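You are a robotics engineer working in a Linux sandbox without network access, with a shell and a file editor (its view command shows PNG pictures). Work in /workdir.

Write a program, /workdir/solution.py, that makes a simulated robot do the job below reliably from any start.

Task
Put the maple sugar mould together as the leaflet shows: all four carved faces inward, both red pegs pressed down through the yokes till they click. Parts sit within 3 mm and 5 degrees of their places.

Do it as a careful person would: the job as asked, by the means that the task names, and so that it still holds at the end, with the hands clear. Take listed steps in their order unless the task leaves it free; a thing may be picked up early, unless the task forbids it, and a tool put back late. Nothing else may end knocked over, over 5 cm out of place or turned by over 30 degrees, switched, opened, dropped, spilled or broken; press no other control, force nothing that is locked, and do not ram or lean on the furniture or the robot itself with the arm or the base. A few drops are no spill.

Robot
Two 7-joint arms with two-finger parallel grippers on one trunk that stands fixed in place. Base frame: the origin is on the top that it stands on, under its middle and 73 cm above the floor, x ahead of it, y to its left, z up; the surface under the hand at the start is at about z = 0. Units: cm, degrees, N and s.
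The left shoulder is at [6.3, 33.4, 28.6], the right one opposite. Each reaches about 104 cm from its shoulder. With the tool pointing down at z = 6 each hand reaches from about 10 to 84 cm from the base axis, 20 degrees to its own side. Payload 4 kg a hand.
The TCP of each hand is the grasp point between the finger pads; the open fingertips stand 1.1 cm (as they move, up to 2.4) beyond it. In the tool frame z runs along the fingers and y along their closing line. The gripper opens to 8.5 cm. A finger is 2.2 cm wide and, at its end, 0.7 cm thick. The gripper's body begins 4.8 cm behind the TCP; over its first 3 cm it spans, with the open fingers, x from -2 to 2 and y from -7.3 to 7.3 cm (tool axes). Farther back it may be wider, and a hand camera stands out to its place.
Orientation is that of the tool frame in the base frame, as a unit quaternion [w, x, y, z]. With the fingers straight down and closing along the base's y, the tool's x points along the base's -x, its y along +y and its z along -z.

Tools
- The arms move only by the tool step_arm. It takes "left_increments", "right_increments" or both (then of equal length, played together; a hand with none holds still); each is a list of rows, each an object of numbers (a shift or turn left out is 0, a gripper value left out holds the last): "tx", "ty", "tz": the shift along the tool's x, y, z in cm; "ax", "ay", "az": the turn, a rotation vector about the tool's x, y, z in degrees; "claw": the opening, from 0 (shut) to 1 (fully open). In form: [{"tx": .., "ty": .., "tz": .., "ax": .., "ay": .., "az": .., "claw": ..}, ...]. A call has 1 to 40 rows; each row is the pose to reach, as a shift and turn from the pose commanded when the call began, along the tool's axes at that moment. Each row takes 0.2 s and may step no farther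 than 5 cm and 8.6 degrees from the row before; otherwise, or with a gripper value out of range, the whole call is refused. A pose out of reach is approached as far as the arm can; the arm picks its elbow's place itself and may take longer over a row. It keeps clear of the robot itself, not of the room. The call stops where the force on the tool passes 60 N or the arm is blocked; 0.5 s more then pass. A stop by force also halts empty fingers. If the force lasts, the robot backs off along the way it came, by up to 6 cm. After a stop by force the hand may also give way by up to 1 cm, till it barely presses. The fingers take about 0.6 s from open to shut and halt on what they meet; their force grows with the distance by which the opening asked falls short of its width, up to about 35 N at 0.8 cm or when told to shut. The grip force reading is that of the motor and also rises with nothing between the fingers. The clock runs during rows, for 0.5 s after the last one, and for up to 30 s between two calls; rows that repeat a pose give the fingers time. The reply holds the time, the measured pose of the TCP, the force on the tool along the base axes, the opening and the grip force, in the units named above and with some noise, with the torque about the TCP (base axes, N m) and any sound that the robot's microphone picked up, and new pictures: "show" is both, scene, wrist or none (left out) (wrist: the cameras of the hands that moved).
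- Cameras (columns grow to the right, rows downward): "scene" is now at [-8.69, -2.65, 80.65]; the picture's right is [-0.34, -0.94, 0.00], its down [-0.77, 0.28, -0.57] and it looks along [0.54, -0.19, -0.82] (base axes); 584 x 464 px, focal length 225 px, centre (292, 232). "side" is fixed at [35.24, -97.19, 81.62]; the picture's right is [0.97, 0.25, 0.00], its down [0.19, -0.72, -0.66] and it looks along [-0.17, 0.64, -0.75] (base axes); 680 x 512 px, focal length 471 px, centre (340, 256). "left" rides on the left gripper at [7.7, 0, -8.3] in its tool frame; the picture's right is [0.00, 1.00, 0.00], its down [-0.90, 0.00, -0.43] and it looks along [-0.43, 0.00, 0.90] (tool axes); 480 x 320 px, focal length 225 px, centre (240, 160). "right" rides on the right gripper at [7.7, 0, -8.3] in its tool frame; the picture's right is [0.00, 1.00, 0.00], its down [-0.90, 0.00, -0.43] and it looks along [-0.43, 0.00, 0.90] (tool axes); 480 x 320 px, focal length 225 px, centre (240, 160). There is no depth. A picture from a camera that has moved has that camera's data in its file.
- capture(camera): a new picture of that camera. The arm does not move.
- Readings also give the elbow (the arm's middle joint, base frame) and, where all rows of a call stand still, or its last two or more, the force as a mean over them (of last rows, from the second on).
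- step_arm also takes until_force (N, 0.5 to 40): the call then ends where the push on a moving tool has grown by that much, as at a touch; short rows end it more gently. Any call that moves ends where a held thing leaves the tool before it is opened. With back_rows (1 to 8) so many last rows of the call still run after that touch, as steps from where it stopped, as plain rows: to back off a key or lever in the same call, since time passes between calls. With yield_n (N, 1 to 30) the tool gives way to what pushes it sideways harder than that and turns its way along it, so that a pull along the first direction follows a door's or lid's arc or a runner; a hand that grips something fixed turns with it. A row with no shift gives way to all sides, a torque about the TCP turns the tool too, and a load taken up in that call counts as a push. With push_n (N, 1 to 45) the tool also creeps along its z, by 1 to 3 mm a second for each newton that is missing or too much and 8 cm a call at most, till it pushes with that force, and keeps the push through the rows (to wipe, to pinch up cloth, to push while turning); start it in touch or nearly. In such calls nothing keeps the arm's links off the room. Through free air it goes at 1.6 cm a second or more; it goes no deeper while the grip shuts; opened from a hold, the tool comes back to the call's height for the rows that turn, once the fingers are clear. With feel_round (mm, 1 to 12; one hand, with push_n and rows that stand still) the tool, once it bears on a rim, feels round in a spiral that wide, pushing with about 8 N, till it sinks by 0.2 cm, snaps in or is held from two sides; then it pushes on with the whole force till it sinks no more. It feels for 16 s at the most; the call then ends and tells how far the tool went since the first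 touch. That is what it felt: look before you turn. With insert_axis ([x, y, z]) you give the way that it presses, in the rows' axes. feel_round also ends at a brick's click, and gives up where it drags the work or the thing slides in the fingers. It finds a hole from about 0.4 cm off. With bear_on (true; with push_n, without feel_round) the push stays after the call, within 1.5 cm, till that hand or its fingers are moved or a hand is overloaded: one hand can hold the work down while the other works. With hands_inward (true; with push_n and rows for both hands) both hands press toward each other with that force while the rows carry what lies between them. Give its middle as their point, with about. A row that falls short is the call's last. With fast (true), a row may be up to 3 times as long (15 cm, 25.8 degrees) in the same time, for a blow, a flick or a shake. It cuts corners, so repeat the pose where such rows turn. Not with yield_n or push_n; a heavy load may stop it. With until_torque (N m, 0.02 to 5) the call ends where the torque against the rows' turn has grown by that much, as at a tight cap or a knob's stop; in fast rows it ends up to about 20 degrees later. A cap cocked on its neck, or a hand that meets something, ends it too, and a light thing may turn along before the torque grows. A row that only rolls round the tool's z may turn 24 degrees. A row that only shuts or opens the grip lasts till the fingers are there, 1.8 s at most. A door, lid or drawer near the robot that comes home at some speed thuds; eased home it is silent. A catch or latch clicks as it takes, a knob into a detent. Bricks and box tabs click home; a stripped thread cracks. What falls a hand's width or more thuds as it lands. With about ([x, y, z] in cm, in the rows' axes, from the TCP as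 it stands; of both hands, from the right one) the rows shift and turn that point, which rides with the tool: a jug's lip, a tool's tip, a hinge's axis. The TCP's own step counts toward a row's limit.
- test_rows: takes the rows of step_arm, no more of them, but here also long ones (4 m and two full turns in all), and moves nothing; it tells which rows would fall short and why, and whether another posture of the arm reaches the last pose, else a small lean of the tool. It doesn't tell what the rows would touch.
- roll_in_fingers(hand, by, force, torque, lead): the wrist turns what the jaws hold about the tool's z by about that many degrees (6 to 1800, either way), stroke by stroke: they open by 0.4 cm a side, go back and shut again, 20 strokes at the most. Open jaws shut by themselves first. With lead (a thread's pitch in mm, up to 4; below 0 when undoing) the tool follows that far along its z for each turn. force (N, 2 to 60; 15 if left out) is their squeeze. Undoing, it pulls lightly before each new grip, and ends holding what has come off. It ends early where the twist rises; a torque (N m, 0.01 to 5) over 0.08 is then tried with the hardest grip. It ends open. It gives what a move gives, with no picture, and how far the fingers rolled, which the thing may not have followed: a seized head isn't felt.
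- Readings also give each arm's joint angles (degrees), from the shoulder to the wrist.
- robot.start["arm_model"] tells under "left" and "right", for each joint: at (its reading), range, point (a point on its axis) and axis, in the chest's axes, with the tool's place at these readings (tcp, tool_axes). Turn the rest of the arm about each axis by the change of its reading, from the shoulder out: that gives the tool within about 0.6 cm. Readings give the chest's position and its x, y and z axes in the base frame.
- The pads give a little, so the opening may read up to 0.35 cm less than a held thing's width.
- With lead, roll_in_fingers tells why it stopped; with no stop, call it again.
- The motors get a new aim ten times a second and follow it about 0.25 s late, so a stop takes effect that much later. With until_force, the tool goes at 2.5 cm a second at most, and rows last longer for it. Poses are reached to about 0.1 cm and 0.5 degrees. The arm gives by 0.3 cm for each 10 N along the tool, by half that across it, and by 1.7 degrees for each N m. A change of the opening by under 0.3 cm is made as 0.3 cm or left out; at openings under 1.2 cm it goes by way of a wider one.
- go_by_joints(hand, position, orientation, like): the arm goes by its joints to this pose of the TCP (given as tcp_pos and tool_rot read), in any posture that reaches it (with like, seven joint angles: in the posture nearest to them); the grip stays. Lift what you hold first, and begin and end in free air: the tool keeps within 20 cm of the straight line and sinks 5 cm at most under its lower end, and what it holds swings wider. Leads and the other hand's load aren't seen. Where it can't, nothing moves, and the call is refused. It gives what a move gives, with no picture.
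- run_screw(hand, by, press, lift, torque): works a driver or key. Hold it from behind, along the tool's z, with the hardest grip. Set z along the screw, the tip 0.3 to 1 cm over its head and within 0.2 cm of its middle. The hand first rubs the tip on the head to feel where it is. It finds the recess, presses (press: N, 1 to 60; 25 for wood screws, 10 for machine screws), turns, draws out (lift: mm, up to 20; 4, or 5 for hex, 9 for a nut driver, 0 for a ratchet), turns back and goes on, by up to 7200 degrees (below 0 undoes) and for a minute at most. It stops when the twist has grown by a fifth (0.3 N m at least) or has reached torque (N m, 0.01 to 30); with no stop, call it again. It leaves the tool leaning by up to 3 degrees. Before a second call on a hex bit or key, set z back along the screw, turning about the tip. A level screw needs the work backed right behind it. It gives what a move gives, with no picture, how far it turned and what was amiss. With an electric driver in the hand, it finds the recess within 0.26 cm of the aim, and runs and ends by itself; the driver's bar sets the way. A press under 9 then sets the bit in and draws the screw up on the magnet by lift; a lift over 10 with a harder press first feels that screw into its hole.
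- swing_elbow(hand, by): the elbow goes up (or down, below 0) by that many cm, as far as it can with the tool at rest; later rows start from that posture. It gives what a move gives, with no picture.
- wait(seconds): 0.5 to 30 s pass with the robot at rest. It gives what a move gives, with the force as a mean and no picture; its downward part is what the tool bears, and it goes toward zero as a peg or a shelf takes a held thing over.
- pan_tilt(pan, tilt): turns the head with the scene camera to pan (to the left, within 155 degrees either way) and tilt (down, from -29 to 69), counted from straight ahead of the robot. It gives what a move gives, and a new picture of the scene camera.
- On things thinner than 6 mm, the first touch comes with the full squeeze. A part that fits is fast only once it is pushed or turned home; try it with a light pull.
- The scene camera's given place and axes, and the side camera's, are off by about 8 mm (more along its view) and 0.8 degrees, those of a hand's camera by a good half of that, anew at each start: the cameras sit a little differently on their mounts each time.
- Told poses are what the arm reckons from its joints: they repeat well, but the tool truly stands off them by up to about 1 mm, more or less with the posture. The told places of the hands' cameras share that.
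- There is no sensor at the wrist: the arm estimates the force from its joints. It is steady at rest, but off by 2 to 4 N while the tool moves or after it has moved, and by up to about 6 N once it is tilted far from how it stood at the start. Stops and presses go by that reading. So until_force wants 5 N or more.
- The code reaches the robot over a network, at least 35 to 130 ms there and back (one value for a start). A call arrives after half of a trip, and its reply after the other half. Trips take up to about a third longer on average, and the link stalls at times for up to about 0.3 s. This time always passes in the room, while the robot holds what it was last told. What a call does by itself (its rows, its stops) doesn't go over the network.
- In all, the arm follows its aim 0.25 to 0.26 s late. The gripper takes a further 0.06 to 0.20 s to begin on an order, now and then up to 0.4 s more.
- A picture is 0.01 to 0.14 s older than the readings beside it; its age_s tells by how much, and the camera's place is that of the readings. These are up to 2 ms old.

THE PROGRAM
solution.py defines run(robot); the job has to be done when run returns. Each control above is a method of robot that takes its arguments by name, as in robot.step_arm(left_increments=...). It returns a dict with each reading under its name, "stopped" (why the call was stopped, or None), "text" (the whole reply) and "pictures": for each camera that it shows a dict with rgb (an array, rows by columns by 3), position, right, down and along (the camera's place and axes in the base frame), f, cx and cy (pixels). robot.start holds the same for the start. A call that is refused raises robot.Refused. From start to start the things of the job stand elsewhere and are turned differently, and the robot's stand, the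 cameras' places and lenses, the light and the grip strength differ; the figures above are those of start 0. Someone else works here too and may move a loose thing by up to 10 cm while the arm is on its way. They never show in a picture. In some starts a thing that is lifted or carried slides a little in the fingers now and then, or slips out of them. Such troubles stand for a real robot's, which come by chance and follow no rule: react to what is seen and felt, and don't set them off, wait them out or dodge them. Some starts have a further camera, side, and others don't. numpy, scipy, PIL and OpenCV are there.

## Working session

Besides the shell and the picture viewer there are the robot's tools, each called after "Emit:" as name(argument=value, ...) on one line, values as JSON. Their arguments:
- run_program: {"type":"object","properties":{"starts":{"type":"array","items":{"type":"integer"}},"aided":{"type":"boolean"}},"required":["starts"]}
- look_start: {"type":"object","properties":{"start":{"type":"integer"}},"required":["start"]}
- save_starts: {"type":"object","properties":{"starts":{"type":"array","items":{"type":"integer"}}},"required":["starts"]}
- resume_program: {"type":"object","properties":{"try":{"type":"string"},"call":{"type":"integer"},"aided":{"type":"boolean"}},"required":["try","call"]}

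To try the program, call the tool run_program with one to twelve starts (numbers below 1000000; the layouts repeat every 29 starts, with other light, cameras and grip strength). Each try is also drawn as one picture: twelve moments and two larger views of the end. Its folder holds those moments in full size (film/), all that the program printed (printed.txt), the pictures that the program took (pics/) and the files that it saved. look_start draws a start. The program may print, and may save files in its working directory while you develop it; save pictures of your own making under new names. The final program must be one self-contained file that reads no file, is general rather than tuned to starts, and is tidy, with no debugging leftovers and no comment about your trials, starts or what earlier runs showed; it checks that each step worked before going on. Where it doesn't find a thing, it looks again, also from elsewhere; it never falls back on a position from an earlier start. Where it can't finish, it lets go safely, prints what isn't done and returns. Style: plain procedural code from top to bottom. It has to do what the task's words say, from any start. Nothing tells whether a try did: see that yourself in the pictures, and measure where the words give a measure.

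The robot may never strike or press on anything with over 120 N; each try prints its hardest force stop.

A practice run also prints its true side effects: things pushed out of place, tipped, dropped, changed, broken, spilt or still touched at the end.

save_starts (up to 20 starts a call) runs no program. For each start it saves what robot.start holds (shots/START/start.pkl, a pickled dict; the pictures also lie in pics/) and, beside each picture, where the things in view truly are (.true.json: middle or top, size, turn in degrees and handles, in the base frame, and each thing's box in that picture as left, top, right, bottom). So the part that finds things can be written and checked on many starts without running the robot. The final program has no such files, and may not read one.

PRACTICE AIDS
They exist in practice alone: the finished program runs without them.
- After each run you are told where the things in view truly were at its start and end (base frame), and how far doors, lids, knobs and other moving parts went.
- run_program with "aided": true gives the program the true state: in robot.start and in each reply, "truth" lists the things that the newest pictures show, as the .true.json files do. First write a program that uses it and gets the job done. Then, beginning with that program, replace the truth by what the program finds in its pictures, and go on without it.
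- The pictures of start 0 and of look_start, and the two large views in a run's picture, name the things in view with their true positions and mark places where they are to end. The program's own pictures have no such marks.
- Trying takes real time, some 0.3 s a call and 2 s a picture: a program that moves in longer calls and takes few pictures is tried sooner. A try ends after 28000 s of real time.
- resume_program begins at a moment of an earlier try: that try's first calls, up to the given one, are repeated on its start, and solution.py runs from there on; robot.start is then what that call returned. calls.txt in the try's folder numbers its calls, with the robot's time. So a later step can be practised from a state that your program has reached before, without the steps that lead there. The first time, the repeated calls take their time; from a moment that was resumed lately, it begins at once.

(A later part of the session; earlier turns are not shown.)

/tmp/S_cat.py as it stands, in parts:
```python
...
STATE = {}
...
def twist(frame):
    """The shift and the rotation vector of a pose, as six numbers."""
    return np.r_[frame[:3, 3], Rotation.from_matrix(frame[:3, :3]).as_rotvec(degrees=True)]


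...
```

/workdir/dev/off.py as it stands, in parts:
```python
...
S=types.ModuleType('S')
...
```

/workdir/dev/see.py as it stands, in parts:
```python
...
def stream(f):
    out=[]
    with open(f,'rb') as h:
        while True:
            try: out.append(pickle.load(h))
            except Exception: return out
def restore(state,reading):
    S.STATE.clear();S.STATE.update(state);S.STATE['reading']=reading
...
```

```bash
cd /workdir; cat src/6_plan.py
```

```text
# ---------------------------------------------------------------- planning a move

# Where the pads may take each part: a point, the part's axis along which the fingers close, and a cost.
HOLDS = {"side": [((0, 0, 4.6), 1, 0), ((0, 0, 2), 1, 30)]
         + [((s * x, 0, 4.6), 1, cost) for s in (1, -1) for x, cost in ((2.6, 25), (8.2, 80))]
         + [((x, s * y, 3.3), 2, cost + 10 * abs(x)) for s in (1, -1) for x in (0, 2.8, -2.8)
            for y, cost in ((0.3, 0), (0.7, 10))],
         "end": [((0, 0, 5.7), 1, 0), ((0, 0, 4), 1, 20), ((0, 0, 1.5), 1, 40), ((2, 0, 4), 1, 40), ((-2, 0, 4), 1, 40)]
         + [((0, s * y, z), 0, cost + more) for s in (1, -1) for z, more in ((3.6, 0), (1.2, 40))
            for y, cost in ((0.35, 0), (0.75, 10))],
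         "yoke": [((s * x, 0, z), 1, cost) for s in (1, -1) for x, z, cost in ((5.45, 1.5, 0), (4.3, 2.8, 20))]
         + [((0, 0, 1.5), 1, 0), ((0, 0, 1.5), 2, 0), ((0, 0.45, 1.5), 2, 10), ((0, -0.45, 1.5), 2, 10)]
         + [((s * 5.8, 0, 1.5), axis, 60) for s in (1, -1) for axis in (1, 2)],
         "peg": [((0, 0, HEAD), 1, 0), ((0.45, 0, HEAD), 1, 10), ((-0.45, 0, HEAD), 1, 10)]
         + [((s * 0.35, 0, z), 1, 60) for s in (1, -1) for z in (5, 2)]}
# The turns from upright in which a part may be set down to be taken anew, the most useful first.
STAGED = {"side": [(0, 0, 0), (0, 90, 0), (0, -90, 0), (90, 0, 0), (-90, 0, 0)],
          "end": [(0, 0, 0), (0, 90, 0), (0, -90, 0), (90, 0, 0), (-90, 0, 0)],
          "yoke": [(0, 0, 0), (0, 90, 0), (0, -90, 0), (90, 0, 0), (-90, 0, 0)], "peg": [(0, 85.5, 0)]}
CARRY = 12.5
# How much wider than a part the fingers open, and how far the hand keeps from other things; below 0 it may brush them.
ROOMY, SNUG, BRUSHING = (1.6, 0.3), (0.7, 0.03), (0.8, -0.6)


@functools.cache
def all_grips(kind):
    """Ways to hold a part: a hand, the tool's pose in the part's frame, the part's width there, and a cost."""
    found = []
    for (point, axis, cost), angle, flip in itertools.product(HOLDS[kind], range(-180, 180, 15), (0, 180)):
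        thickness = SHAFT if kind == "peg" and point[2] < HEAD else SHAPES[kind]["size"][axis]
        across = pose(turn=((0, 0, 90), (0, 0, 0), (90, 0, 0))[axis])
        tool = pose(point) @ across @ pose(turn=(0, angle, 0)) @ pointing_down((0, 0, fingertip(thickness) - 0.7), flip)
        if tool_clearance(tool, hand_balls(thickness + 1), SHAPES[kind]["bulk"])[0] > 0.3:
            found += [{"hand": hand, "tool": tool, "width": thickness, "cost": cost, "stops": []} for hand in HANDS]
    return found


def present_grip(part):
    return {"hand": part["hand"], "tool": inverse(part["held"]), "width": part["width"], "cost": 0, "stops": []}


def twins(kind, frame):
    """The poses in which a part looks the same."""
    count = {"yoke": 2, "peg": 12}.get(kind, 1)
    return [frame @ pose(turn=(0, 0, 360 * k / count)) for k in range(count)]


def lean_cost(tool):
    """A hand should point down, with its fingers closing about level."""
    lean = np.degrees(np.arccos(np.clip(-tool[2, 2], -1, 1)))
    return 0.7 * lean + 8 * (lean > 5) + 100 * abs(tool[2, 1]) if lean < 66 and abs(tool[2, 1]) < 0.76 else np.inf


def lowest(kind, frame):
    return apply(frame, SHAPES[kind]["skin"])[:, 2].min()


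def backed(tool, height):
    """A tool pose drawn back upward; at first it keeps to the plane between the fingers."""
    aside = -tool[2, 1] * tool[:2, 1] / (1 - tool[2, 1] ** 2)
    return pose((*min(height, 4) * aside, height)) @ tool


def access(hand, tool, balls, near, rise, margin):
    """What it costs to come down to a tool pose, and the posture to come down from."""
    far = STATE["bounds"][hand]
    line = [backed(tool, rise * share) for share in np.linspace(0, 1, 9) ** 2]
    room = tool_clearance(line, balls, near).min()
    if room < margin or tool_clearance(line, balls, far).min() < 0.5:
        return np.inf, None
    postures, costs = postures_for(hand, tool), 0
    for stop in (line[0], line[5], line[7], line[8]):
        if not len(postures):
            return np.inf, None
        postures, fine = follow(hand, postures, stop, 5)
        fine &= within_range(hand, postures) & (arm_clearance(hand, postures, balls, near + far) > 1)
        postures, costs = postures[fine], np.maximum(costs, strain(hand, postures))[fine]
    if not len(postures):
        return np.inf, None
    gaps = np.reshape([gap(tool, failed) for other, failed in STATE["shunned"] if other == hand], (-1, 2))
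    if (gaps < (1, 5)).all(axis=1).sum() > 1:
        return np.inf, None
    failures = 25 * (gaps < (1, 5)).all(axis=1).sum() + 15 * (gaps[:, 0] < 5).sum()
    return costs.min() + 40 * max(0, margin + 0.7 - room) + failures, postures[costs.argmin()]


def reachable(thing, grips, frames, leeway=ROOMY, most=999):
    """The grips that can hold a thing at one of these poses, the cheapest first.

    Each gets one more stop: the thing's pose there, the posture above it, how far above that is, and the opening.
    """
    near, table = thing_obstacles([thing]), surroundings()[:1]
    rise = max(6.5, CARRY - lowest(thing["kind"], frames[0]))
    play, margin = leeway
    leans = [[lean_cost(frame @ grip["tool"]) for frame in frames] for grip in grips]
    found = []
    for grip, costs in sorted(zip(grips, leans), key=lambda pair: pair[0]["cost"] + min(pair[1])):
        best = np.inf, None
        for frame, lean in zip(frames, costs):
            tool = frame @ grip["tool"]
            if lean + 10 < best[0] and tool_clearance(tool, hand_balls(grip["width"]), table)[0] > 0.1:
                cost, posture = access(grip["hand"], tool, hand_balls(grip["width"] + play), near, rise, margin)
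                if lean + cost < best[0]:
                    best = lean + cost, (frame, posture, rise, grip["width"] + play)
        if best[1]:
            found.append(dict(grip, cost=grip["cost"] + best[0], stops=grip["stops"] + [best[1]]))
        if len(found) >= most:
            break
    return sorted(found, key=lambda grip: grip["cost"])


def takes_at(part, frame, leeway=ROOMY, most=999):
    return reachable(part, all_grips(part["kind"]), twins(part["kind"], frame), leeway, most)


def goals(kind, place):
    """The poses at which a part is let go in a place of the mould."""
    return twins(kind, raised(base_pose() @ place, PROUD * (kind == "peg")))


def resting(kind, turn):
    """A shape turned over and set on the table, its middle above the origin."""
    frame = pose(turn=turn) @ pose((0, 0, -SHAPES[kind]["size"][2] / 2))
    return raised(frame, -lowest(kind, frame))


def overhang(points):
    """How far points reach beyond the known breadth of the table."""
    low, high = STATE["breadth"]
    return max(low - points[:, 1].min(), points[:, 1].max() - high, 0)


def free_poses(thing, rest):
    """Poses of a resting part on bare spots of the table, the roomiest and most central first."""
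    spots = grid((20, 26, 32, 38), [y for y in range(-48, 49, 6) if not overhang(grid([0], (y - 4, y + 4)))], [0])
    obstacles = thing_obstacles([thing]) + fixed_robot()
    room = distance_to(obstacles, spots + [0, 0, 1])
    chosen = []
    for spot in spots[np.argsort(0.1 * np.linalg.norm(spots - [30, 0, 0], axis=1) - np.minimum(room, 13))]:
        if len(chosen) < 10 and all(np.linalg.norm(spot - other) > 9 for other in chosen):
            chosen.append(spot)
    frames = [pose(spot, (0, 0, yaw)) @ rest for spot in chosen for yaw in range(0, 360, 30)]
    skins = [apply(frame, SHAPES[thing["kind"]]["skin"]) for frame in frames]
    return [frame for frame, skin in zip(frames, skins) if distance_to(obstacles, skin).min() > 2.5 and not overhang(skin)]


def move_by_stage(thing, takes, places):
    """A move to a free spot from which the part can be taken to the mould, at once or by way of one more spot."""
    kind = thing["kind"]
    gives = [grip for place in places for grip in reachable(thing, all_grips(kind), goals(kind, place), SNUG)]
    for is_last in (False, True):
        useful = []
        for turn in STAGED[kind]:
            options = []
            for frame in free_poses(thing, resting(kind, turn)):
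                for second in reachable(thing, gives, twins(kind, frame), most=2)[:1]:
                    useful.append(frame)
                    options += [(first["cost"] + second["cost"], first)
                                for first in reachable(thing, takes, twins(kind, frame), most=2)[:1]]
                if len(options) >= 12:
                    break
            if options:
                return min(options, key=lambda option: option[0])[1]
        if is_last or not useful:
            return None
        gives = reachable(thing, all_grips(kind), useful[::len(useful) // 40 + 1])


def move_anywhere(thing):
    """A move that sets a held part down on any free spot."""
    for turn in STAGED[thing["kind"]]:
        for frame in free_poses(thing, resting(thing["kind"], turn)):
            for grip in reachable(thing, [present_grip(thing)], twins(thing["kind"], frame)):
                return grip
    return None


def plan_move(kind, parts, leeway):
    """The next move for one of these parts: the part, the grip with its stops, and the place or None for a free spot.

    A part that has twice failed to go in is set down, to be taken anew.
    """
    places = free_places(kind)
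    takes = [[present_grip(part)] if part["hand"] else takes_at(part, part["pose"], leeway) for part in parts]
    direct = {(i, j): grip for i, j in itertools.product(range(len(parts)), range(len(places)))
              if parts[i]["kind"] == kind and parts[i]["misses"] < 2
              for grip in reachable(parts[i], takes[i], goals(kind, places[j]), SNUG, 8)[:1]}
    if direct:
        i, j = min(direct, key=lambda pair: 1.1 * direct[pair]["cost"]
                   + direct.get((1 - pair[0], 1 - pair[1]), {"cost": 400})["cost"])
        return parts[i], direct[i, j], places[j]
    for part, grips in zip(parts, takes):
        grip = grips and move_by_stage(part, grips, free_places(part["kind"])) or part["hand"] and move_anywhere(part)
        if grip:
            return part, grip, None
    return None


def touches(point, near, rise, yaws=range(0, 360, 30)):
    """Ways to set the lowest edge of the shut fingertips on a point, the cheapest first: cost, hand, tool, posture."""
    options = []
    for tilt, yaw, hand in itertools.product((0, 15, -15, 30, -30, 45, -45), yaws, HANDS):
        tool = pointing_down(point, yaw, tilt) @ pose((-1.0 * np.sign(tilt), 0, -fingertip(0)))
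        cost, posture = access(hand, tool, hand_balls(0), near, rise, 0.2)
        if posture is not None:
            options.append((cost + lean_cost(tool) + 0.05 * np.abs(posture - joints(hand)).sum(), hand, tool, posture))
    return sorted(options, key=lambda option: option[0])


def is_in_mould(points):
    """Tells whether any of these points lies well inside the wood of the mould."""
    return any(is_inside(apply(inverse(part["pose"]), points), SHAPES[part["kind"]]["solids"], 0.25).any()
               for part in of_kind("base") + placed_parts())


def plan_push(part):
    """A straight push that takes a part away from what hems it in, from behind it or else bearing on its top.

    Gives the hand, its first pose, the posture above that, the shift, and whether it bears on the top.
    """
    form, centre = SHAPES[part["kind"]], middle_of(part)
    skin, near = apply(part["pose"], form["skin"]), thing_obstacles([part]) + fixed_robot()
    room, shifts = distance_to(near, skin).min(), []
    for way, length in itertools.product(around(24), (5, 9, 13)):
        swept = skin + np.linspace(0, length, 20)[:, None, None] * way
        rooms = distance_to(near, swept).min(axis=1)
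        x, y, _ = centre + length * way
        is_on_table = 4 < x < 44 and overhang(swept[-1]) <= overhang(skin)
        if is_on_table and rooms.min() > min(room, 0.3) - 0.3 and not is_in_mould(swept.reshape(-1, 3)):
            skew = np.abs(way @ part["pose"][:3, :3]).max()
            shifts.append((min(rooms[-1], 7) - 0.15 * length + 4 * skew - 0.05 * np.hypot(x - 28, y / 2), way, length))
    tops = []
    for share in (0, 0.2, -0.2, 0.4, -0.4):
        column = centre + share * form["size"].max() * part["pose"][:3, form["size"].argmax()] \
            + grid([0], [0], np.arange(10, -1, -0.1))
        tops += list(column[is_inside(apply(inverse(part["pose"]), column), form["solids"])][:1])
    shifts = [(not takes_at(part, pose(length * way) @ part["pose"], most=1), way, length)
              for _, way, length in sorted(shifts, key=lambda each: -each[0])[:25]]
    for on_top, (_, way, length) in sorted(itertools.product((False, True), shifts), key=lambda each: each[1][0]):
        lane = skin[np.abs(np.cross(way, skin - centre)[:, 2]) < 1.3]
        behind = centre + (((lane - centre) @ way).min() - 1.9) * way
        behind[2] = max(lane[:, 2].min(), 0) + 0.4
        yaws, shift = heading(way) + np.arange(0, 360, 90), (length + 0.9) * way
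        for start in tops if on_top else [behind]:
            for _, hand, tool, posture in touches(start, near if on_top else thing_obstacles(), CARRY, yaws):
                line = [pose(share * shift) @ tool for share in np.linspace(0, 1, 8)]
                if all(access(hand, stop, hand_balls(0), near, CARRY, 0.2)[0] < np.inf for stop in line[1:]):
                    return hand, tool, posture, shift, on_top
    return None
```

```bash
cd /workdir; cat src/7_work.py; cat dev/see.py
```

```text
# ---------------------------------------------------------------- taking a part


def true_tool(view, wanted):
    """The pose to ask for so that the tool comes to the wanted one, going by what a fit made of this view."""
    return tool_pose(view["hand"]) @ inverse(view_tool(view)) @ wanted


def step_down_to(hand, target):
    """The arm ignores very small changes of its aim, so each aim is reached from a little above."""
    return move(hand, raised(target, 0.4), target, stride=0.6, until_force=14)


def come_above(hand, posture):
    """Takes a hand to where its work begins, by way of its parking place if need be."""
    arrived = make_room(hand) and travel(hand, posture)
    if arrived is None:
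        arrived = park(hand) and travel(hand, posture)
    STATE["no way"] = arrived is None
    return arrived


def check_around(view):
    """Tells whether the loose things in a picture still stand where they did."""
    things = [thing for thing in loose_ones(*LOOSE, "tumbler") if np.linalg.norm(thing["pose"][:3, 3] - eye(view)[:3, 3]) < 42]
    before = [thing["pose"] for thing in things]
    fit([dict(view)], [(thing, NUDGED) for thing in things], (4, 3, 2))
    for thing, frame in zip(things, before):
        thing["pose"] = frame
    note("around", [(t["kind"], round(t["match"], 2), int(t["count"])) for t in things if t["count"] > 60])
    return is_as_known(things, 0.25)


def refit(view, thing, spread=NUDGED):
    """Brings a loose part's pose up to date; tells whether it is still about where it was."""
    before = thing["pose"]
    fit([view], [(thing, spread)], (6, 4, 3, 2, 1.5))
    note("refit", thing["kind"], twist(inverse(before) @ thing["pose"]), thing["match"], thing["count"])
    return thing["match"] > 0.35 and is_as_known([thing], 0.45 if thing["kind"] == "peg" else 0.6)


def is_held(thing):
    return width(thing["hand"]) > thing["width"] - 0.6


def pick(thing, grip):
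    """Takes a part and lifts it clear of everything; tells whether it is in the hand."""
    hand, (thing["pose"], posture, rise, opening) = grip["hand"], grip["stops"][0]
    set_opening(hand, opening)
    if not come_above(hand, posture):
        return False
    view = look(hand)
    if not (refit(view, thing) and check_around(view)):
        return False
    for height in (4, 0):
        stops = [true_tool(view, backed(thing["pose"] @ grip["tool"], height + more)) for more in (1.5, 0)]
        if not move(hand, *stops, stride=0.6, until_force=10):
            return False
        view = look(hand)
        if not refit(view, thing, SETTLED) and (height or thing["match"] < 0.2):
            return False
    set_opening(hand, 0)
    off = twist(inverse(view_tool(view)) @ thing["pose"] @ grip["tool"])
    note("picked", off, width(hand))
    if abs(width(hand) - grip["width"]) > 0.45:
        set_opening(hand, opening)
        return False
    held = pose(off[:3] * [1, 0, 1], off[3:] * [0, 1, 0]) @ inverse(grip["tool"])
    thing.update(hand=hand, gripped=held, held=held, width=grip["width"])
    start = tool_pose(hand)
    if move(hand, backed(start, 4), stride=0.6):
        move(hand, backed(start, rise), stride=1.5)
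    return is_held(thing)


def find_slide(views, thing):
    """Finds whether a part has slid or turned between the pads."""
    pads = pose((0, 0, fingertip(thing["width"]) - 0.7))

    def fit_from(x, z, angle):
        thing["held"] = pads @ pose((x, 0, z), (0, angle, 0)) @ inverse(pads) @ thing["gripped"]
        fit([dict(view, told=view["told"] @ view["jitter"], jitter=np.eye(4)) for view in views], [(thing, SLID)])
        is_free = not is_in_mould(apply(pose_in(views[0], thing), SHAPES[thing["kind"]]["skin"]))
        return is_free * thing["match"] * thing["count"] / (thing["count"] + 30), thing["count"], thing["held"]

    fits = [fit_from(0, 0, 0)]
    if thing["match"] < 0.72:
        fits += [fit_from(*start) for start in grid((-0.6, 0, 0.6), (-0.6, 0, 0.6, 1.2), range(-18, 19, 6))]
    merit, count, held = max(fits, key=lambda entry: entry[0] + 0.06 * (entry is fits[0]))
    slide = twist(held @ inverse(thing["gripped"]))
    slid = merit > 0.45 and farthest(thing["kind"], held, thing["gripped"]) > 0.2
    note("SLID" if slid else "held", slide, merit, fits[0][0], count, len(fits))
    if slid:
        thing["gripped"] = pose(slide[:3] * [1, 0, 1], slide[3:] * [0, 1, 0]) @ thing["gripped"]
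    thing["held"] = thing["gripped"]


def look_at_held(thing):
    """Pictures of a held part by the working hand and, if there is one, by the watching hand."""
    views = [look(thing["hand"])]
    if thing["watched"]:
        views.append(dict(look(other_hand(thing["hand"])), partner=views[0]))
    return views


def let_go(thing, opening, rise):
    """Opens the fingers a little and takes the hand straight up."""
    hand = thing["hand"]
    thing.update(pose=tool_pose(hand) @ thing["held"], hand=None, misses=0)
    set_opening(hand, opening)
    start = tool_pose(hand)
    return move(hand, raised(start, 2.5), stride=0.6) and move(hand, raised(start, rise), stride=1.5)


def put_down(thing, grip):
    """Sets a held part on the table; tells whether it stands there as meant."""
    hand, (frame, posture, rise, opening) = thing["hand"], grip["stops"][-1]
    if not (come_above(hand, posture) and is_held(thing)):
        return False
    thing["watched"] = watch(thing, rise)
    views = look_at_held(thing)
    if not (is_held(thing) and check_around(views[0])):
        return False
    find_slide(views, thing)
    target = frame @ inverse(thing["held"])
    for _ in range(2):
        if is_held(thing) and tool_pose(hand)[2, 3] > target[2, 3] + 0.6 \
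                and move(hand, raised(target, 1), stride=0.6, until_force=8):
            move(hand, raised(target, -0.2), stride=0.1, until_force=6)
    note("put down", tool_pose(hand)[2, 3] - target[2, 3])
    if not is_held(thing) or tool_pose(hand)[2, 3] > target[2, 3] + 4:
        return False
    let_go(thing, opening, rise)
    thing["pose"] = frame
    return refit(look(hand), thing)


def push_clear(part):
    """Pushes a part that can't be taken where it lies to where there is more room; tells whether there was a way."""
    plan = plan_push(part)
    if not plan:
        return False
    hand, tool, posture, shift, on_top = plan
    note("PUSH", hand, twist(tool), shift, on_top)
    STATE["trying"] = [(hand, tool)]
    set_opening(hand, 0)
    if come_above(hand, posture) and refit(look(hand), part) and move(hand, raised(tool, 1), stride=0.6, until_force=8):
        touched = not move(hand, raised(tool, -0.6 * on_top), stride=0.15, until_force=6)
        if touched == on_top:
            start = raised(tool_pose(hand), -0.3 * on_top)
            move(hand, start, pose(shift) @ start, stride=0.4, until_force=15 + 10 * on_top)
            note("pushed", tool_pose(hand)[:3, 3] - tool[:3, 3], force(hand))
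            move(hand, pose(-0.5 * unit(shift) + [0, 0, on_top]) @ tool_pose(hand))
    return True


# ---------------------------------------------------------------- putting a part in its place

# How high above its place a part first has to fit between the others.
ENTRY = {"side": 0.8, "end": 5.8, "yoke": 1.0, "peg": 7.7}
# A part that stands no higher than this above its place is caught by it, and settles when it is let go.
ENGAGED = {"side": 0.4, "end": 0.7, "yoke": 0.68, "peg": 0.5}
# Changes of the aim for one try after another: along the part's x and y, and about its z.
TRIES = [(0, 0, 0), (0.08, 0, 0), (-0.08, 0, 0), (0, 0.07, 0), (0, -0.07, 0), (0.04, 0, 0.6), (-0.04, 0, -0.6),
         (0.1, 0.08, 0), (-0.1, -0.08, 0), (0.1, -0.08, 0), (-0.1, 0.08, 0), (0.18, 0, 0), (-0.18, 0, 0)]


def seat_for(kind, goal):
    """Where a part has to enter, going by how the parts that take it stand."""
    if kind == "side":
        return goal
    if kind == "peg":
        holes = [apply(yoke["pose"], (0, 0, 3)) for yoke in of_kind("yoke")]
        hole = min(holes, key=lambda hole: np.linalg.norm(hole - goal[:3, 3]))
        return pose((*(hole - goal[:3, 3])[:2], 0)) @ goal
    slots = []
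    for side in of_kind("side"):
        along = apply(inverse(base_pose() @ side["place"]), goal[:3, 3])[0]
        slots.append(apply(inverse(goal) @ side["pose"], (along, 0, 6.6)))
    (x, y, _), (length, skew, _) = (slots[0] + slots[1]) / 2, slots[0] - slots[1]
    return goal @ pose((x, y, 0), (0, 0, np.degrees(np.arctan(skew / length))))


def look_at_work(thing, may_slide=True):
    """The working hand's picture after a fit; None if the part or the mould is no longer there."""
    if not is_held(thing):
        return None
    views = look_at_held(thing)
    if may_slide:
        follow_base(views)
        find_slide(views, thing)
    thing["held"] = thing["gripped"]
    fit_mould(views, [(thing, WATCHED if thing["watched"] else FIRM)])
    note("mould", [(round(t["match"], 2), int(t["count"])) for t in of_kind("base") + placed_parts() + [thing]], twist(thing["held"] @ inverse(thing["gripped"])))
    others = [part for part in placed_parts() if part["kind"] != "peg"]
    is_met = thing["count"] < SEEN or thing["match"] > 0.35
    return views[0] if is_met and is_as_known(of_kind("base"), 0.4) and is_as_known(others, 0.25) else None


def feel_in(thing, height):
    """Slides a part to and fro on the rim that it has met, with the tool at this height, so that it can sink in.

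    All but a peg go only along their y and about their z, which doesn't rock the sides in their grooves.
    """
    hand, phases = thing["hand"], np.radians(np.arange(0, 361, 10))
    frame = raised(tool_pose(hand), height - tool_pose(hand)[2, 3]) @ thing["held"]
    along, across, turn = (0.2, 0.2, 0) if thing["kind"] == "peg" else (0, 0.2, 1.2)
    stops = [frame @ pose((x, y, 0), (0, 0, yaw)) @ inverse(thing["held"])
             for x, y, yaw in np.sin(phases[:, None] * [4, 3, 1]) * [along, across, turn]]
    return move(hand, *stops, until_force=20)


def put_in(thing, grip, place):
    """Lowers a held part into its place and lets go; tells whether it sits there."""
    hand, kind, (goal, posture, rise, opening) = thing["hand"], thing["kind"], grip["stops"][-1]
    goal = inverse(base_pose()) @ goal
    entry = ENTRY[kind] - PROUD * (kind == "peg")
    if not (come_above(hand, posture) and is_held(thing)):
        return False
    thing["watched"] = watch(thing, rise)
    thing["misses"] += 1
    view = look_at_work(thing)
    for number, (x, y, yaw) in enumerate(TRIES):
        for height in (1.6, 0.9)[number > 0:] + (0.5,):
            if not view:
                return False
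            wanted = seat_for(kind, base_pose() @ goal) @ pose((x, y, entry + height), (0, 0, yaw))
            note("miss", twist(inverse(view_tool(view) @ thing["held"]) @ wanted))
            target = true_tool(view, wanted @ inverse(thing["held"]))
            view = step_down_to(hand, target) and (look_at_work(thing) if height > 0.5 else view)
        start = tool_pose(hand)
        note("last", twist(inverse(start @ thing["held"]) @ target @ thing["held"]))
        if not view:
            return False
        entered = move(hand, raised(start, -1.0), stride=0.1, until_force=7)
        if not entered and is_held(thing) and feel_in(thing, min(tool_pose(hand)[2, 3] - 0.1, start[2, 3] - 0.65)):
            note("felt", tool_pose(hand)[2, 3] - start[2, 3], force(hand))
            entered = move(hand, raised(start, -1.1), stride=0.1, until_force=6)
        if entered:
            move(hand, raised(start, -0.6 - entry), stride=0.25, until_force=8)
        view = look_at_work(thing, may_slide=start[2, 3] - tool_pose(hand)[2, 3] < 2)
        if not view:
            return False
        off = inverse(base_pose() @ goal) @ view_tool(view) @ thing["held"]
        lift = (apply(off, SHAPES[kind]["skin"]) - SHAPES[kind]["skin"])[:, 2]
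        note("down", number, twist(off), lift.max(), force(hand))
        if np.abs(lift).max() < ENGAGED[kind]:
            break
        view = move(hand, raised(start, 1.2), stride=0.5) and look_at_work(thing)
    else:
        return False
    let_go(thing, opening, rise)
    thing["place"] = place
    refind_mould([look(each) for each in HANDS if each == hand or thing["watched"]])
    return thing["place"] is place


def press(peg):
    """Presses a peg down with the shut fingertips. One that won't click has missed its hole, and loses its place."""
    options = touches(apply(base_pose() @ peg["place"], (0, 0, 9.5)), thing_obstacles([peg]), 7)
    if not options:
        return
    _, hand, tool, posture = options[0]
    STATE["trying"] = [(hand, tool)]
    tool = inverse(base_pose()) @ tool
    set_opening(hand, 0)
    if not come_above(hand, posture):
        return
    view = look(hand)
    follow_base([view])
    if not is_as_known(of_kind("base"), 0.5):
        return
    home = true_tool(view, base_pose() @ tool)
    step_down_to(hand, raised(home, 1.6))
    for preload, stir in ((0, 0), (0, 0.15), (0.4, 0.3)):
        move(hand, raised(home, -0.3), stride=0.1, until_force=6)
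        note("touch", tool_pose(hand)[2, 3] - home[2, 3], force(hand))
        if stir:
            touch = raised(tool_pose(hand), -0.1)
            move(hand, *(pose(stir * way) @ touch for way in np.tile(around(8), (2, 1))), raised(touch, -preload))
        move(hand, raised(tool_pose(hand), -2.4), stride=0.1, until_force=38)
        height = tool_pose(hand)[2, 3] - home[2, 3]
        peg["clicked"] = any(sound in STATE["reading"]["text"] for sound in ("snap", "click")) or stir > 0 and abs(height) < 0.2
        note("pressed", height, force(hand), peg["clicked"])
        move(hand, raised(home, 1.2), stride=0.5)
        if peg["clicked"]:
            break
    move(hand, raised(home, 7))
    if not peg["clicked"] and 0.4 < height < 1.4:
        peg.update(pose=raised(base_pose() @ peg["place"], height), place=None)


# ---------------------------------------------------------------- the job

MOST_STEPS, MOST_FAILURES = 120, 20


def next_step():
    """Does the next thing that the mould needs; tells whether that went as meant."""
    for peg in placed_parts():
        if peg["kind"] == "peg" and not peg["clicked"] and not held_parts():
            press(peg)
            if peg["place"] is not None:
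                return peg["clicked"]
    kind = next(kind for kind in PLACES if free_places(kind))
    for part in loose_ones(kind):
        if not part["faced"]:
            find_carving(part)
    fallen = [part for part in loose_ones(*PLACES) if is_fallen(part) and (part["kind"] == kind or is_on_mould(part))]
    fallen.sort(key=lambda part: -middle_of(part)[2])
    for parts in [held_parts()] if held_parts() else [[part] for part in fallen] + [loose_ones(kind)]:
        plan = plan_move(kind, parts, ROOMY)
        if not plan and any(push_clear(part) for part in parts if not part["hand"]):
            return False
        if not plan: note("NO PLAN", kind)
        plan = plan or plan_move(kind, parts, BRUSHING)
        if plan:
            break
    else:
        return False
    part, grip, place = plan
    note("plan", kind, grip["hand"], grip["cost"], twist(grip["tool"]), "stage" if place is None else "mould", twist(grip["stops"][-1][0]))
    STATE["trying"] = [(grip["hand"], stop[0] @ grip["tool"]) for stop in grip["stops"]]
    if not (part["hand"] or pick(part, grip)):
        return False
    if place is not None:
        return put_in(part, grip, place)
    is_suspect = part["misses"] >= 2 or part["kind"] != kind
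    return put_down(part, grip) and not is_suspect


def back_off():
    """After a failure: notes where it was and what fell, and takes the hands up from among the things."""
    STATE["shunned"] += STATE["trying"]
    hands = [hand for hand, _ in STATE["trying"][:1]]
    last = STATE["spots"][-1] if STATE["spots"] else base_pose()[:3, 3]
    STATE["spots"].append(np.r_[tool_pose(hands[0])[:2, 3], 0] if hands else last + 8 * around(5)[2 * len(STATE["spots"]) % 5])
    forget([part for part in held_parts() if not is_held(part)])
    for hand in hands:
        move(hand, raised(tool_pose(hand), max(0, 21 - tool_pose(hand)[2, 3])), stride=1.5)


def is_done():
    return not any(map(free_places, PLACES)) and all(peg["clicked"] for peg in of_kind("peg"))


def work():
    """Goes step by step, and looks at everything anew after each failure."""
    sure, failures = False, 0
    for _ in range(MOST_STEPS):
        STATE.update({"trying": [], "no way": False})
        if not sure:
            sure = find_everything()
            failures += not sure
        elif is_done():
            refind_mould(look_round(base_pose()[:3, 3], 34))
            if is_done():
                return
            back_off()
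            sure = False
        elif not next_step():
            note("FAILED")
            back_off()
            failures += 0.25 if STATE["no way"] else 1
            is_over_mould = held_parts() and np.linalg.norm(STATE["spots"][-1] - base_pose()[:3, 3]) < 14
            sure = STATE["no way"] or is_over_mould and refind_mould([look(hand) for hand in HANDS])
        if failures > STOP_AFTER:
            return


def clear_hands():
    """Sets down what is still held, on a free spot or else right below, and parks both hands."""
    for part in held_parts():
        hand, grip = part["hand"], move_anywhere(part)
        if grip:
            put_down(part, grip)
        if part["hand"]:
            drop = lowest(part["kind"], tool_pose(hand) @ part["held"])
            move(hand, raised(tool_pose(hand), -drop), stride=0.5, until_force=6)
            let_go(part, part["width"] + ROOMY[0], CARRY)
    for hand in HANDS:
        make_room(hand)


def run(robot):
    get_ready(robot)
    for stage in (work, clear_hands):
        try:
            stage()
        except robot.Refused as refusal:
            print("The robot refused a move:", refusal)
    for kind in PLACES:
        if free_places(kind):
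            print(f"Not done: {len(free_places(kind))} of the 2 {kind}s not in place.")
    if not all(peg["clicked"] for peg in placed_parts() if peg["kind"] == "peg"):
        print("Not done: a peg has not clicked.")
    if is_done():
        print("The mould is together.")
# see.py run_dir call... [-s scale] [-c cols] [-n no overlay] : pictures of a try with the program's belief after the picture
import sys,pickle,numpy as np,cv2
sys.path.insert(0,'/workdir/dev')
from off import *
def stream(f):
    out=[]
    with open(f,'rb') as h:
        while True:
            try: out.append(pickle.load(h))
            except Exception: return out
def restore(state,reading):
    S.STATE.clear();S.STATE.update(state);S.STATE['reading']=reading
if __name__=='__main__':
    a=sys.argv[1:]; sc=1.3; cols=2; over=True
    if '-s' in a: i=a.index('-s'); sc=float(a[i+1]); del a[i:i+2]
    if '-c' in a: i=a.index('-c'); cols=int(a[i+1]); del a[i:i+2]
    if '-n' in a: a.remove('-n'); over=False
    P=stream(a[0]+'/pics.pkl'); ST=stream(a[0]+'/states.pkl')
    if len(a)==1: print([(p[0],p[1][0]) for p in P]); sys.exit()
    ims=[]
    for c in map(int,a[1:]):
        n,hand,pic,reading,state=min(P,key=lambda p:abs(p[0]-c))
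        after=ST[n] if n<len(ST) else state
        restore(after,reading)
        v=S.make_view(hand,pic)
        if '-z' in sys.argv: pass
        im=draw(v,[t for t in S.STATE['things'] if t['kind'] not in('leaflet',)] if over else [],sc=sc,cover=False).copy()
        cv2.putText(im,f'{n} {hand}',(4,16),0,.55,(0,255,255),1); ims.append(im)
    sheet(ims,min(cols,len(ims)),'/tmp/a.png')
```

```bash
cd /workdir; export OMP_NUM_THREADS=1; python3 dev/see.py runs/019_start122 375 379 382 385 388 394 -s 1.0 -c 3 -n; sed -n '365,405p' runs/019_start122/calls.txt | cut -c1-220
```

```text
365 1216.4 s capture
366 1217.2 s go_by_joints
367 1227.7 s go_by_joints
368 1227.8 s capture
369 1242.0 s go_by_joints
370 1245.1 s go_by_joints
371 1249.2 s go_by_joints
372 1249.3 s capture
373 1250.7 s go_by_joints
374 1255.7 s go_by_joints
375 1255.8 s capture
376 1257.1 s go_by_joints
377 1265.4 s go_by_joints
378 1267.3 s go_by_joints
379 1267.3 s capture
380 1268.7 s go_by_joints
381 1278.1 s go_by_joints
382 1278.2 s capture
383 1279.6 s go_by_joints
384 1283.3 s go_by_joints
385 1283.4 s capture
386 1284.7 s go_by_joints
387 1287.8 s go_by_joints
388 1287.9 s capture
389 1318.9 s step_arm
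390 1328.5 s go_by_joints
391 1336.9 s go_by_joints
392 1342.6 s go_by_joints
393 1342.7 s capture
394 1346.8 s step_arm
395 1346.9 s capture
396 1349.1 s step_arm
397 1349.2 s capture
398 1351.1 s step_arm
399 1352.7 s step_arm
400 1355.5 s step_arm
401 1356.6 s go_by_joints
402 1368.9 s go_by_joints
403 1370.5 s step_arm
404 1370.5 s capture
405 1373.2 s go_by_joints
```

View /tmp/a.png

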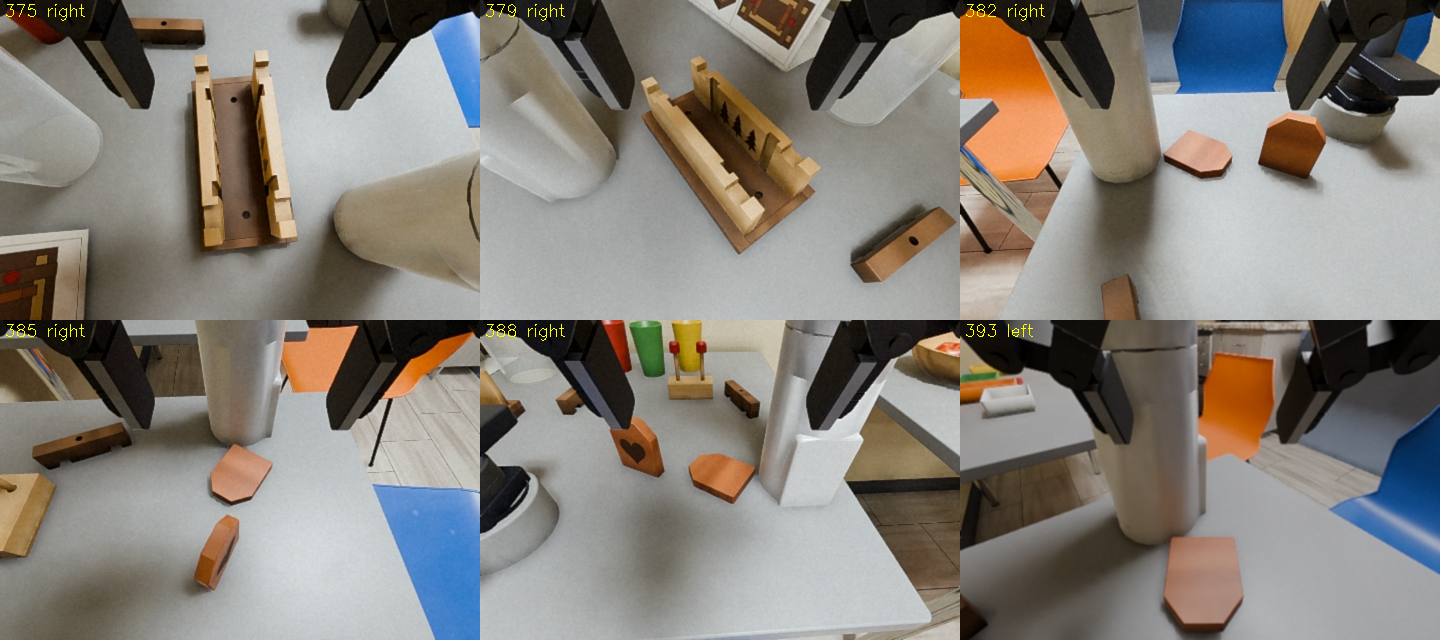

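```bash
cd /workdir; export OMP_NUM_THREADS=1; python3 dev/see.py runs/019_start122 | tr -d "'" | grep -o "(4[0-4][0-9], .)" | tr '\n' ' '; python3 dev/see.py runs/019_start122 397 404 407 410 413 416 419 422 425 -s 1.0 -c 3 -n; grep -n "^\[\(38[89]\|39[0-9]\|40[0-9]\) " runs/019_start122/log.txt | cut -c1-200; ls runs/019_start122 runs/019_start122/film
```

```text
(404, l) (406, l) (408, l) (410, l) (412, l) (414, l) (416, l) (418, l) (421, r) (423, r) (425, r) (427, r) (429, r) (431, r) (433, r) (435, r) (438, l) (441, l) (444, l) (447, r) 148:[388 1288s] seated? side [ 0.031  0.011  0.05   0.449  0.011 -0.035] 0.918 0.916 5425.100
149:[388 1288s] seated? side [ 0.021 -0.004  0.057 -0.012 -0.073 -0.092] 0.876 0.877 5384.900
150:[388 1288s] found side []
151:[388 1288s] found block [((0.94), 1466, [32.8, -18.9, 0.0, -0.0, -0.1, -90.9])]
152:[388 1288s] found end [((0.92), 1372, [4.5, -26.4, 0.6, 33.0, 107.1, 107.2]), ((0.9), 1743, [9.2, -12.8, -0.0, -0.0, 0.0, -117.9])]
153:[388 1288s] found yoke [((0.9), 2579, [27.6, -28.7, 0.0, -0.0, -0.1, -159.8]), ((0.87), 2935, [30.7, 3.3, -0.0, 0.0, -0.0, -6.2])]
154:[388 1288s] found peg [ 32.771 -16.407   9.281] [ 32.812 -16.364   0.616  -0.     -0.083 -90.886] 0.000
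155:[388 1288s] found peg [ 32.703 -21.42    9.313] [ 32.735 -21.363   0.621  -0.     -0.083 -90.886] 0.000
156:[388 1288s] carving end [ 0.    -0.219] 25
157:[388 1288s] carving end [ 0.662 -0.288] 25
158:[388 1288s] carving end [ 1. -1.] 0
159:[388 1288s] plan end left 119.858 [  0.      1.722   4.161  90.729 -90.729  52.382] stage [  20.    6.    0.   -0.   -0. -120.]
160:[393 1343s] refit end [ 0.071  0.001 -0.026  0.004 -0.413 -0.002] 0.813 187.200
161:[393 1343s] around [('end', (0.81), 187)]
162:[395 1347s] refit end [-0.02   0.001 -0.032 -0.002  0.223  0.002] 0.841 189.000
163:[397 1349s] refit end [-0.012  0.001 -0.015  0.001  0.065  0.002] 0.817 189.000
164:[398 1351s] picked [ 0.007  0.018  0.018  0.042 -0.013 -0.203] 6.210
165:[399 1353s] STOP step_arm stopped in row 6 (left hand): the held thing left the tool; the commanded pose is now the measured one
166:[399 1353s] FAILED
runs/019_start122:
calls.txt
film
film.png
log.txt
pics
pics.pkl
printed.txt
solution.py
states.pkl

runs/019_start122/film:
00_0s.png
01_73s.png
02_176s.png
03_314s.png
04_522s.png
05_826s.png
06_1149s.png
07_1501s.png
08_1850s.png
09_2282s.png
10_2813s.png
11_3364s.png
```

View /tmp/a.png

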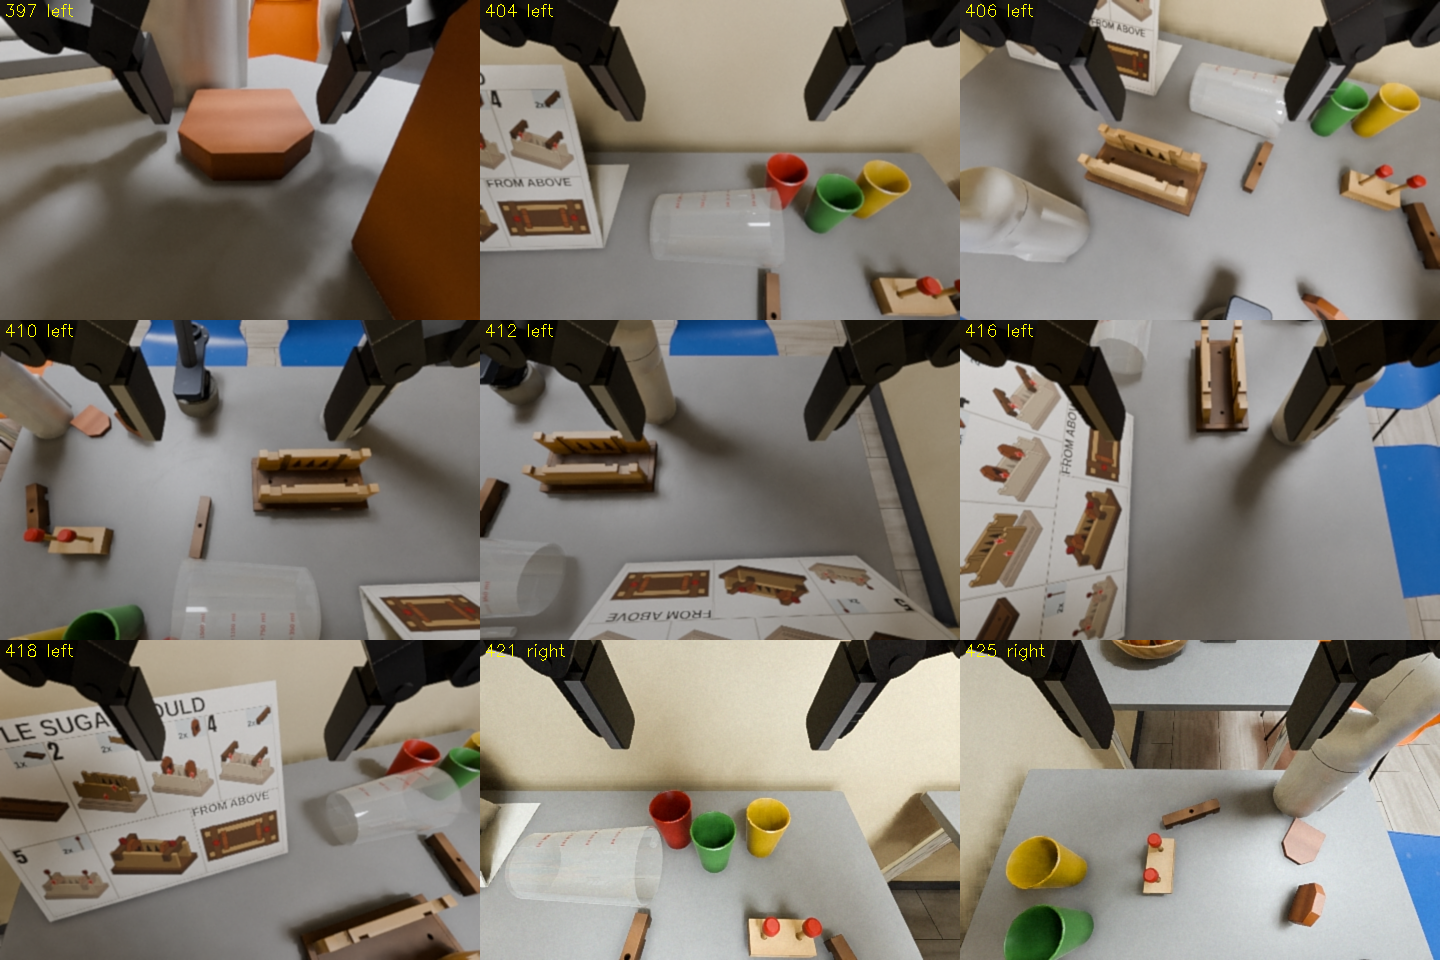

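```bash
cd /workdir; export OMP_NUM_THREADS=1; cat dev/off.py | head -40; cat > /tmp/q.py <<'E'
import sys; sys.path.insert(0,'/workdir/dev')
from see import *
np.set_printoptions(precision=1,suppress=True,linewidth=200)
R='/workdir/runs/019_start122'
P=stream(R+'/pics.pkl'); ST=stream(R+'/states.pkl')
pc={p[0]:p for p in P}
for c in (388,393,397,404):
    r=pc[c][3]; print(c,np.array(r['left_joint angles']),np.array(r['right_joint angles']))
restore(ST[390],pc[388][3])
print(ST[390].keys())
for t in S.STATE['things']: print(t['kind'],S.twist(t['pose']),round(t['match'],2))
print(S.STATE['park'])
E
python3 /tmp/q.py; sed -n 1,30p runs/019_start122/printed.txt | cut -c1-250
```

```text
import pickle,numpy as np,sys,glob,json,cv2,time,types
np.set_printoptions(precision=3,suppress=True,linewidth=170)
S=types.ModuleType('S')
import os
src=''.join(open(f).read() for f in sorted(glob.glob('/workdir/src/*.py')))
open('/tmp/S_cat.py','w').write(src);cv2.setNumThreads(1)
S.note=lambda *a:print(*a) if os.environ.get("V") else None
exec(compile(src,'/tmp/S_cat.py','exec'),S.__dict__)
KIND={'mould base':'base','mould side':'side','mould end':'end','notched yoke':'yoke','locking peg':'peg','peg block':'block','plastic tumbler':'tumbler','water pitcher':'pitcher','leaflet':'leaflet'}
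def truth(n):
    out={}
    for f in glob.glob(f'/workdir/shots/{n%29}/pics/*.true.json'):
        for t in json.load(open(f))['things']:
            if t['name'] in KIND: out[(t['name'],tuple(t['centre']))]=t
    return [thing_of(t) for t in out.values()]
def thing_of(t):
    k=KIND[t['name']]
    return dict(kind=k,hand=None,held=None,pose=S.pose((*t['centre'][:2],t['foot_top_z'][0]),(0,0,t['yaw']+(90 if k=='yoke' else 0)))@S.pose((2.45*(k=='pitcher'),0,0)))
def load(n):
    V,st=pickle.load(open(glob.glob(f'/workdir/runs/00[5-9]_start{n}/survey.pkl')[0],'rb'))
    S.STATE.clear();S.STATE.update(things=[],wall=58.,askew={h:np.eye(4) for h in S.HANDS},mount={})
    S.read_arm_models(st)
    for h in S.HANDS:
        t=np.mean([S.twist(S.inverse(v['tool'])@S.camera_pose(v['pic'])) for v in V if v['hand']==h],0); S.STATE['mount'][h]=S.pose(t[:3],t[3:])
    views=[]
    for v in V:
        S.STATE['reading']={**{h+'_joint angles':v['joints'][h] for h in S.HANDS},**{h+'_width':v['width'] for h in S.HANDS}}
        views.append(S.make_view(v['hand'],v['pic']))
    return views
def draw(view,things,sc=2,cover=True):
    im=np.clip(view['image'],0,255).astype(np.uint8)[:,:,::-1].copy()
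    if cover: im[view['cover']<900]=im[view['cover']<900]*.6+np.array([100,0,0])
    im=cv2.resize(im,None,fx=sc,fy=sc,interpolation=cv2.INTER_CUBIC)
    for t in things:
        p,w,tr=S.clear_edges(view,t)
        if len(p)==0: continue
        u=S.project(view,S.apply(S.pose_in(view,t),p))[0]
        for a,b in zip(u,tr):
            x,y=((a+.5)*sc-.5).round().astype(int); 
            if sc>3: cv2.circle(im,(int(x),int(y)),1,(0,255,0) if b>.5 else (255,255,0),-1)
388 [ -23.7   -2.7   11.2  101.2    0.6   81.4 -130.2] [108.1  12.6 -50.7 133.5  17.7  59.6   4.7]
393 [ 85.4  32.   11.5 104.  -53.2  35.1 -89.6] [ -29.1   -2.4    6.   101.     0.3   81.5 -129.9]
397 [ 74.6  46.6  -4.3 107.5 -75.7  18.8 -60.2] [ -29.1   -2.4    6.1  101.     0.3   81.5 -129.9]
404 [ 47.1   1.2   1.4  99.3  11.2  69.2 131.1] [ -29.1   -2.4    6.1  101.     0.3   81.5 -129.9]
dict_keys(['things', 'askew', 'mount', 'park', 'doubted', 'shunned', 'spots', 'random', 'arm', 'bounds', 'trying', 'no way', 'breadth'])
base [ 21.6  23.4  -0.    0.   -0.1 -89.2] 0.88
side [ 24.9  23.4   1.4   0.3  -0.3 -89.3] 0.73
side [18.1 23.4  1.4 -0.  -0.1 90.7] 0.84
tumbler [ 49.   -0.   -0.    0.   -0.  -10.6] 0.84
tumbler [46. -9.  0.  0. -0.  5.] 0.78
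tumbler [ 49.  -18.    0.    0.   -0.  -20.5] 0.84
pitcher [45.  20.1  0.   0.   0.  -4.3] 0.36
leaflet [ 49.6  52.2   0.   -0.   -0.  -88.5] 0.72
block [ 32.8 -18.9   0.   -0.   -0.1 -90.9] 0.94
end [  4.5 -26.4   0.6  33.  107.1 107.2] 0.92
end [   9.2  -12.8   -0.    -0.     0.  -117.9] 0.9
yoke [  27.6  -28.7    0.    -0.    -0.1 -159.8] 0.9
yoke [30.7  3.3 -0.   0.  -0.  -6.2] 0.87
peg [ 32.8 -16.4   0.6  -0.   -0.1 -90.9] 0.0
peg [ 32.7 -21.4   0.6  -0.   -0.1 -90.9] 0.0
{'left': array([ -35.4,   -2.3,    0.1,  100.8,   -0. ,   81.5, -129.4]), 'right': array([ -35.5,   -2.3,    0.1,  100.8,    0. ,   81.5, -129.4])}
TIME CAP
Not done: 1 of the 2 pegs not in place.
```

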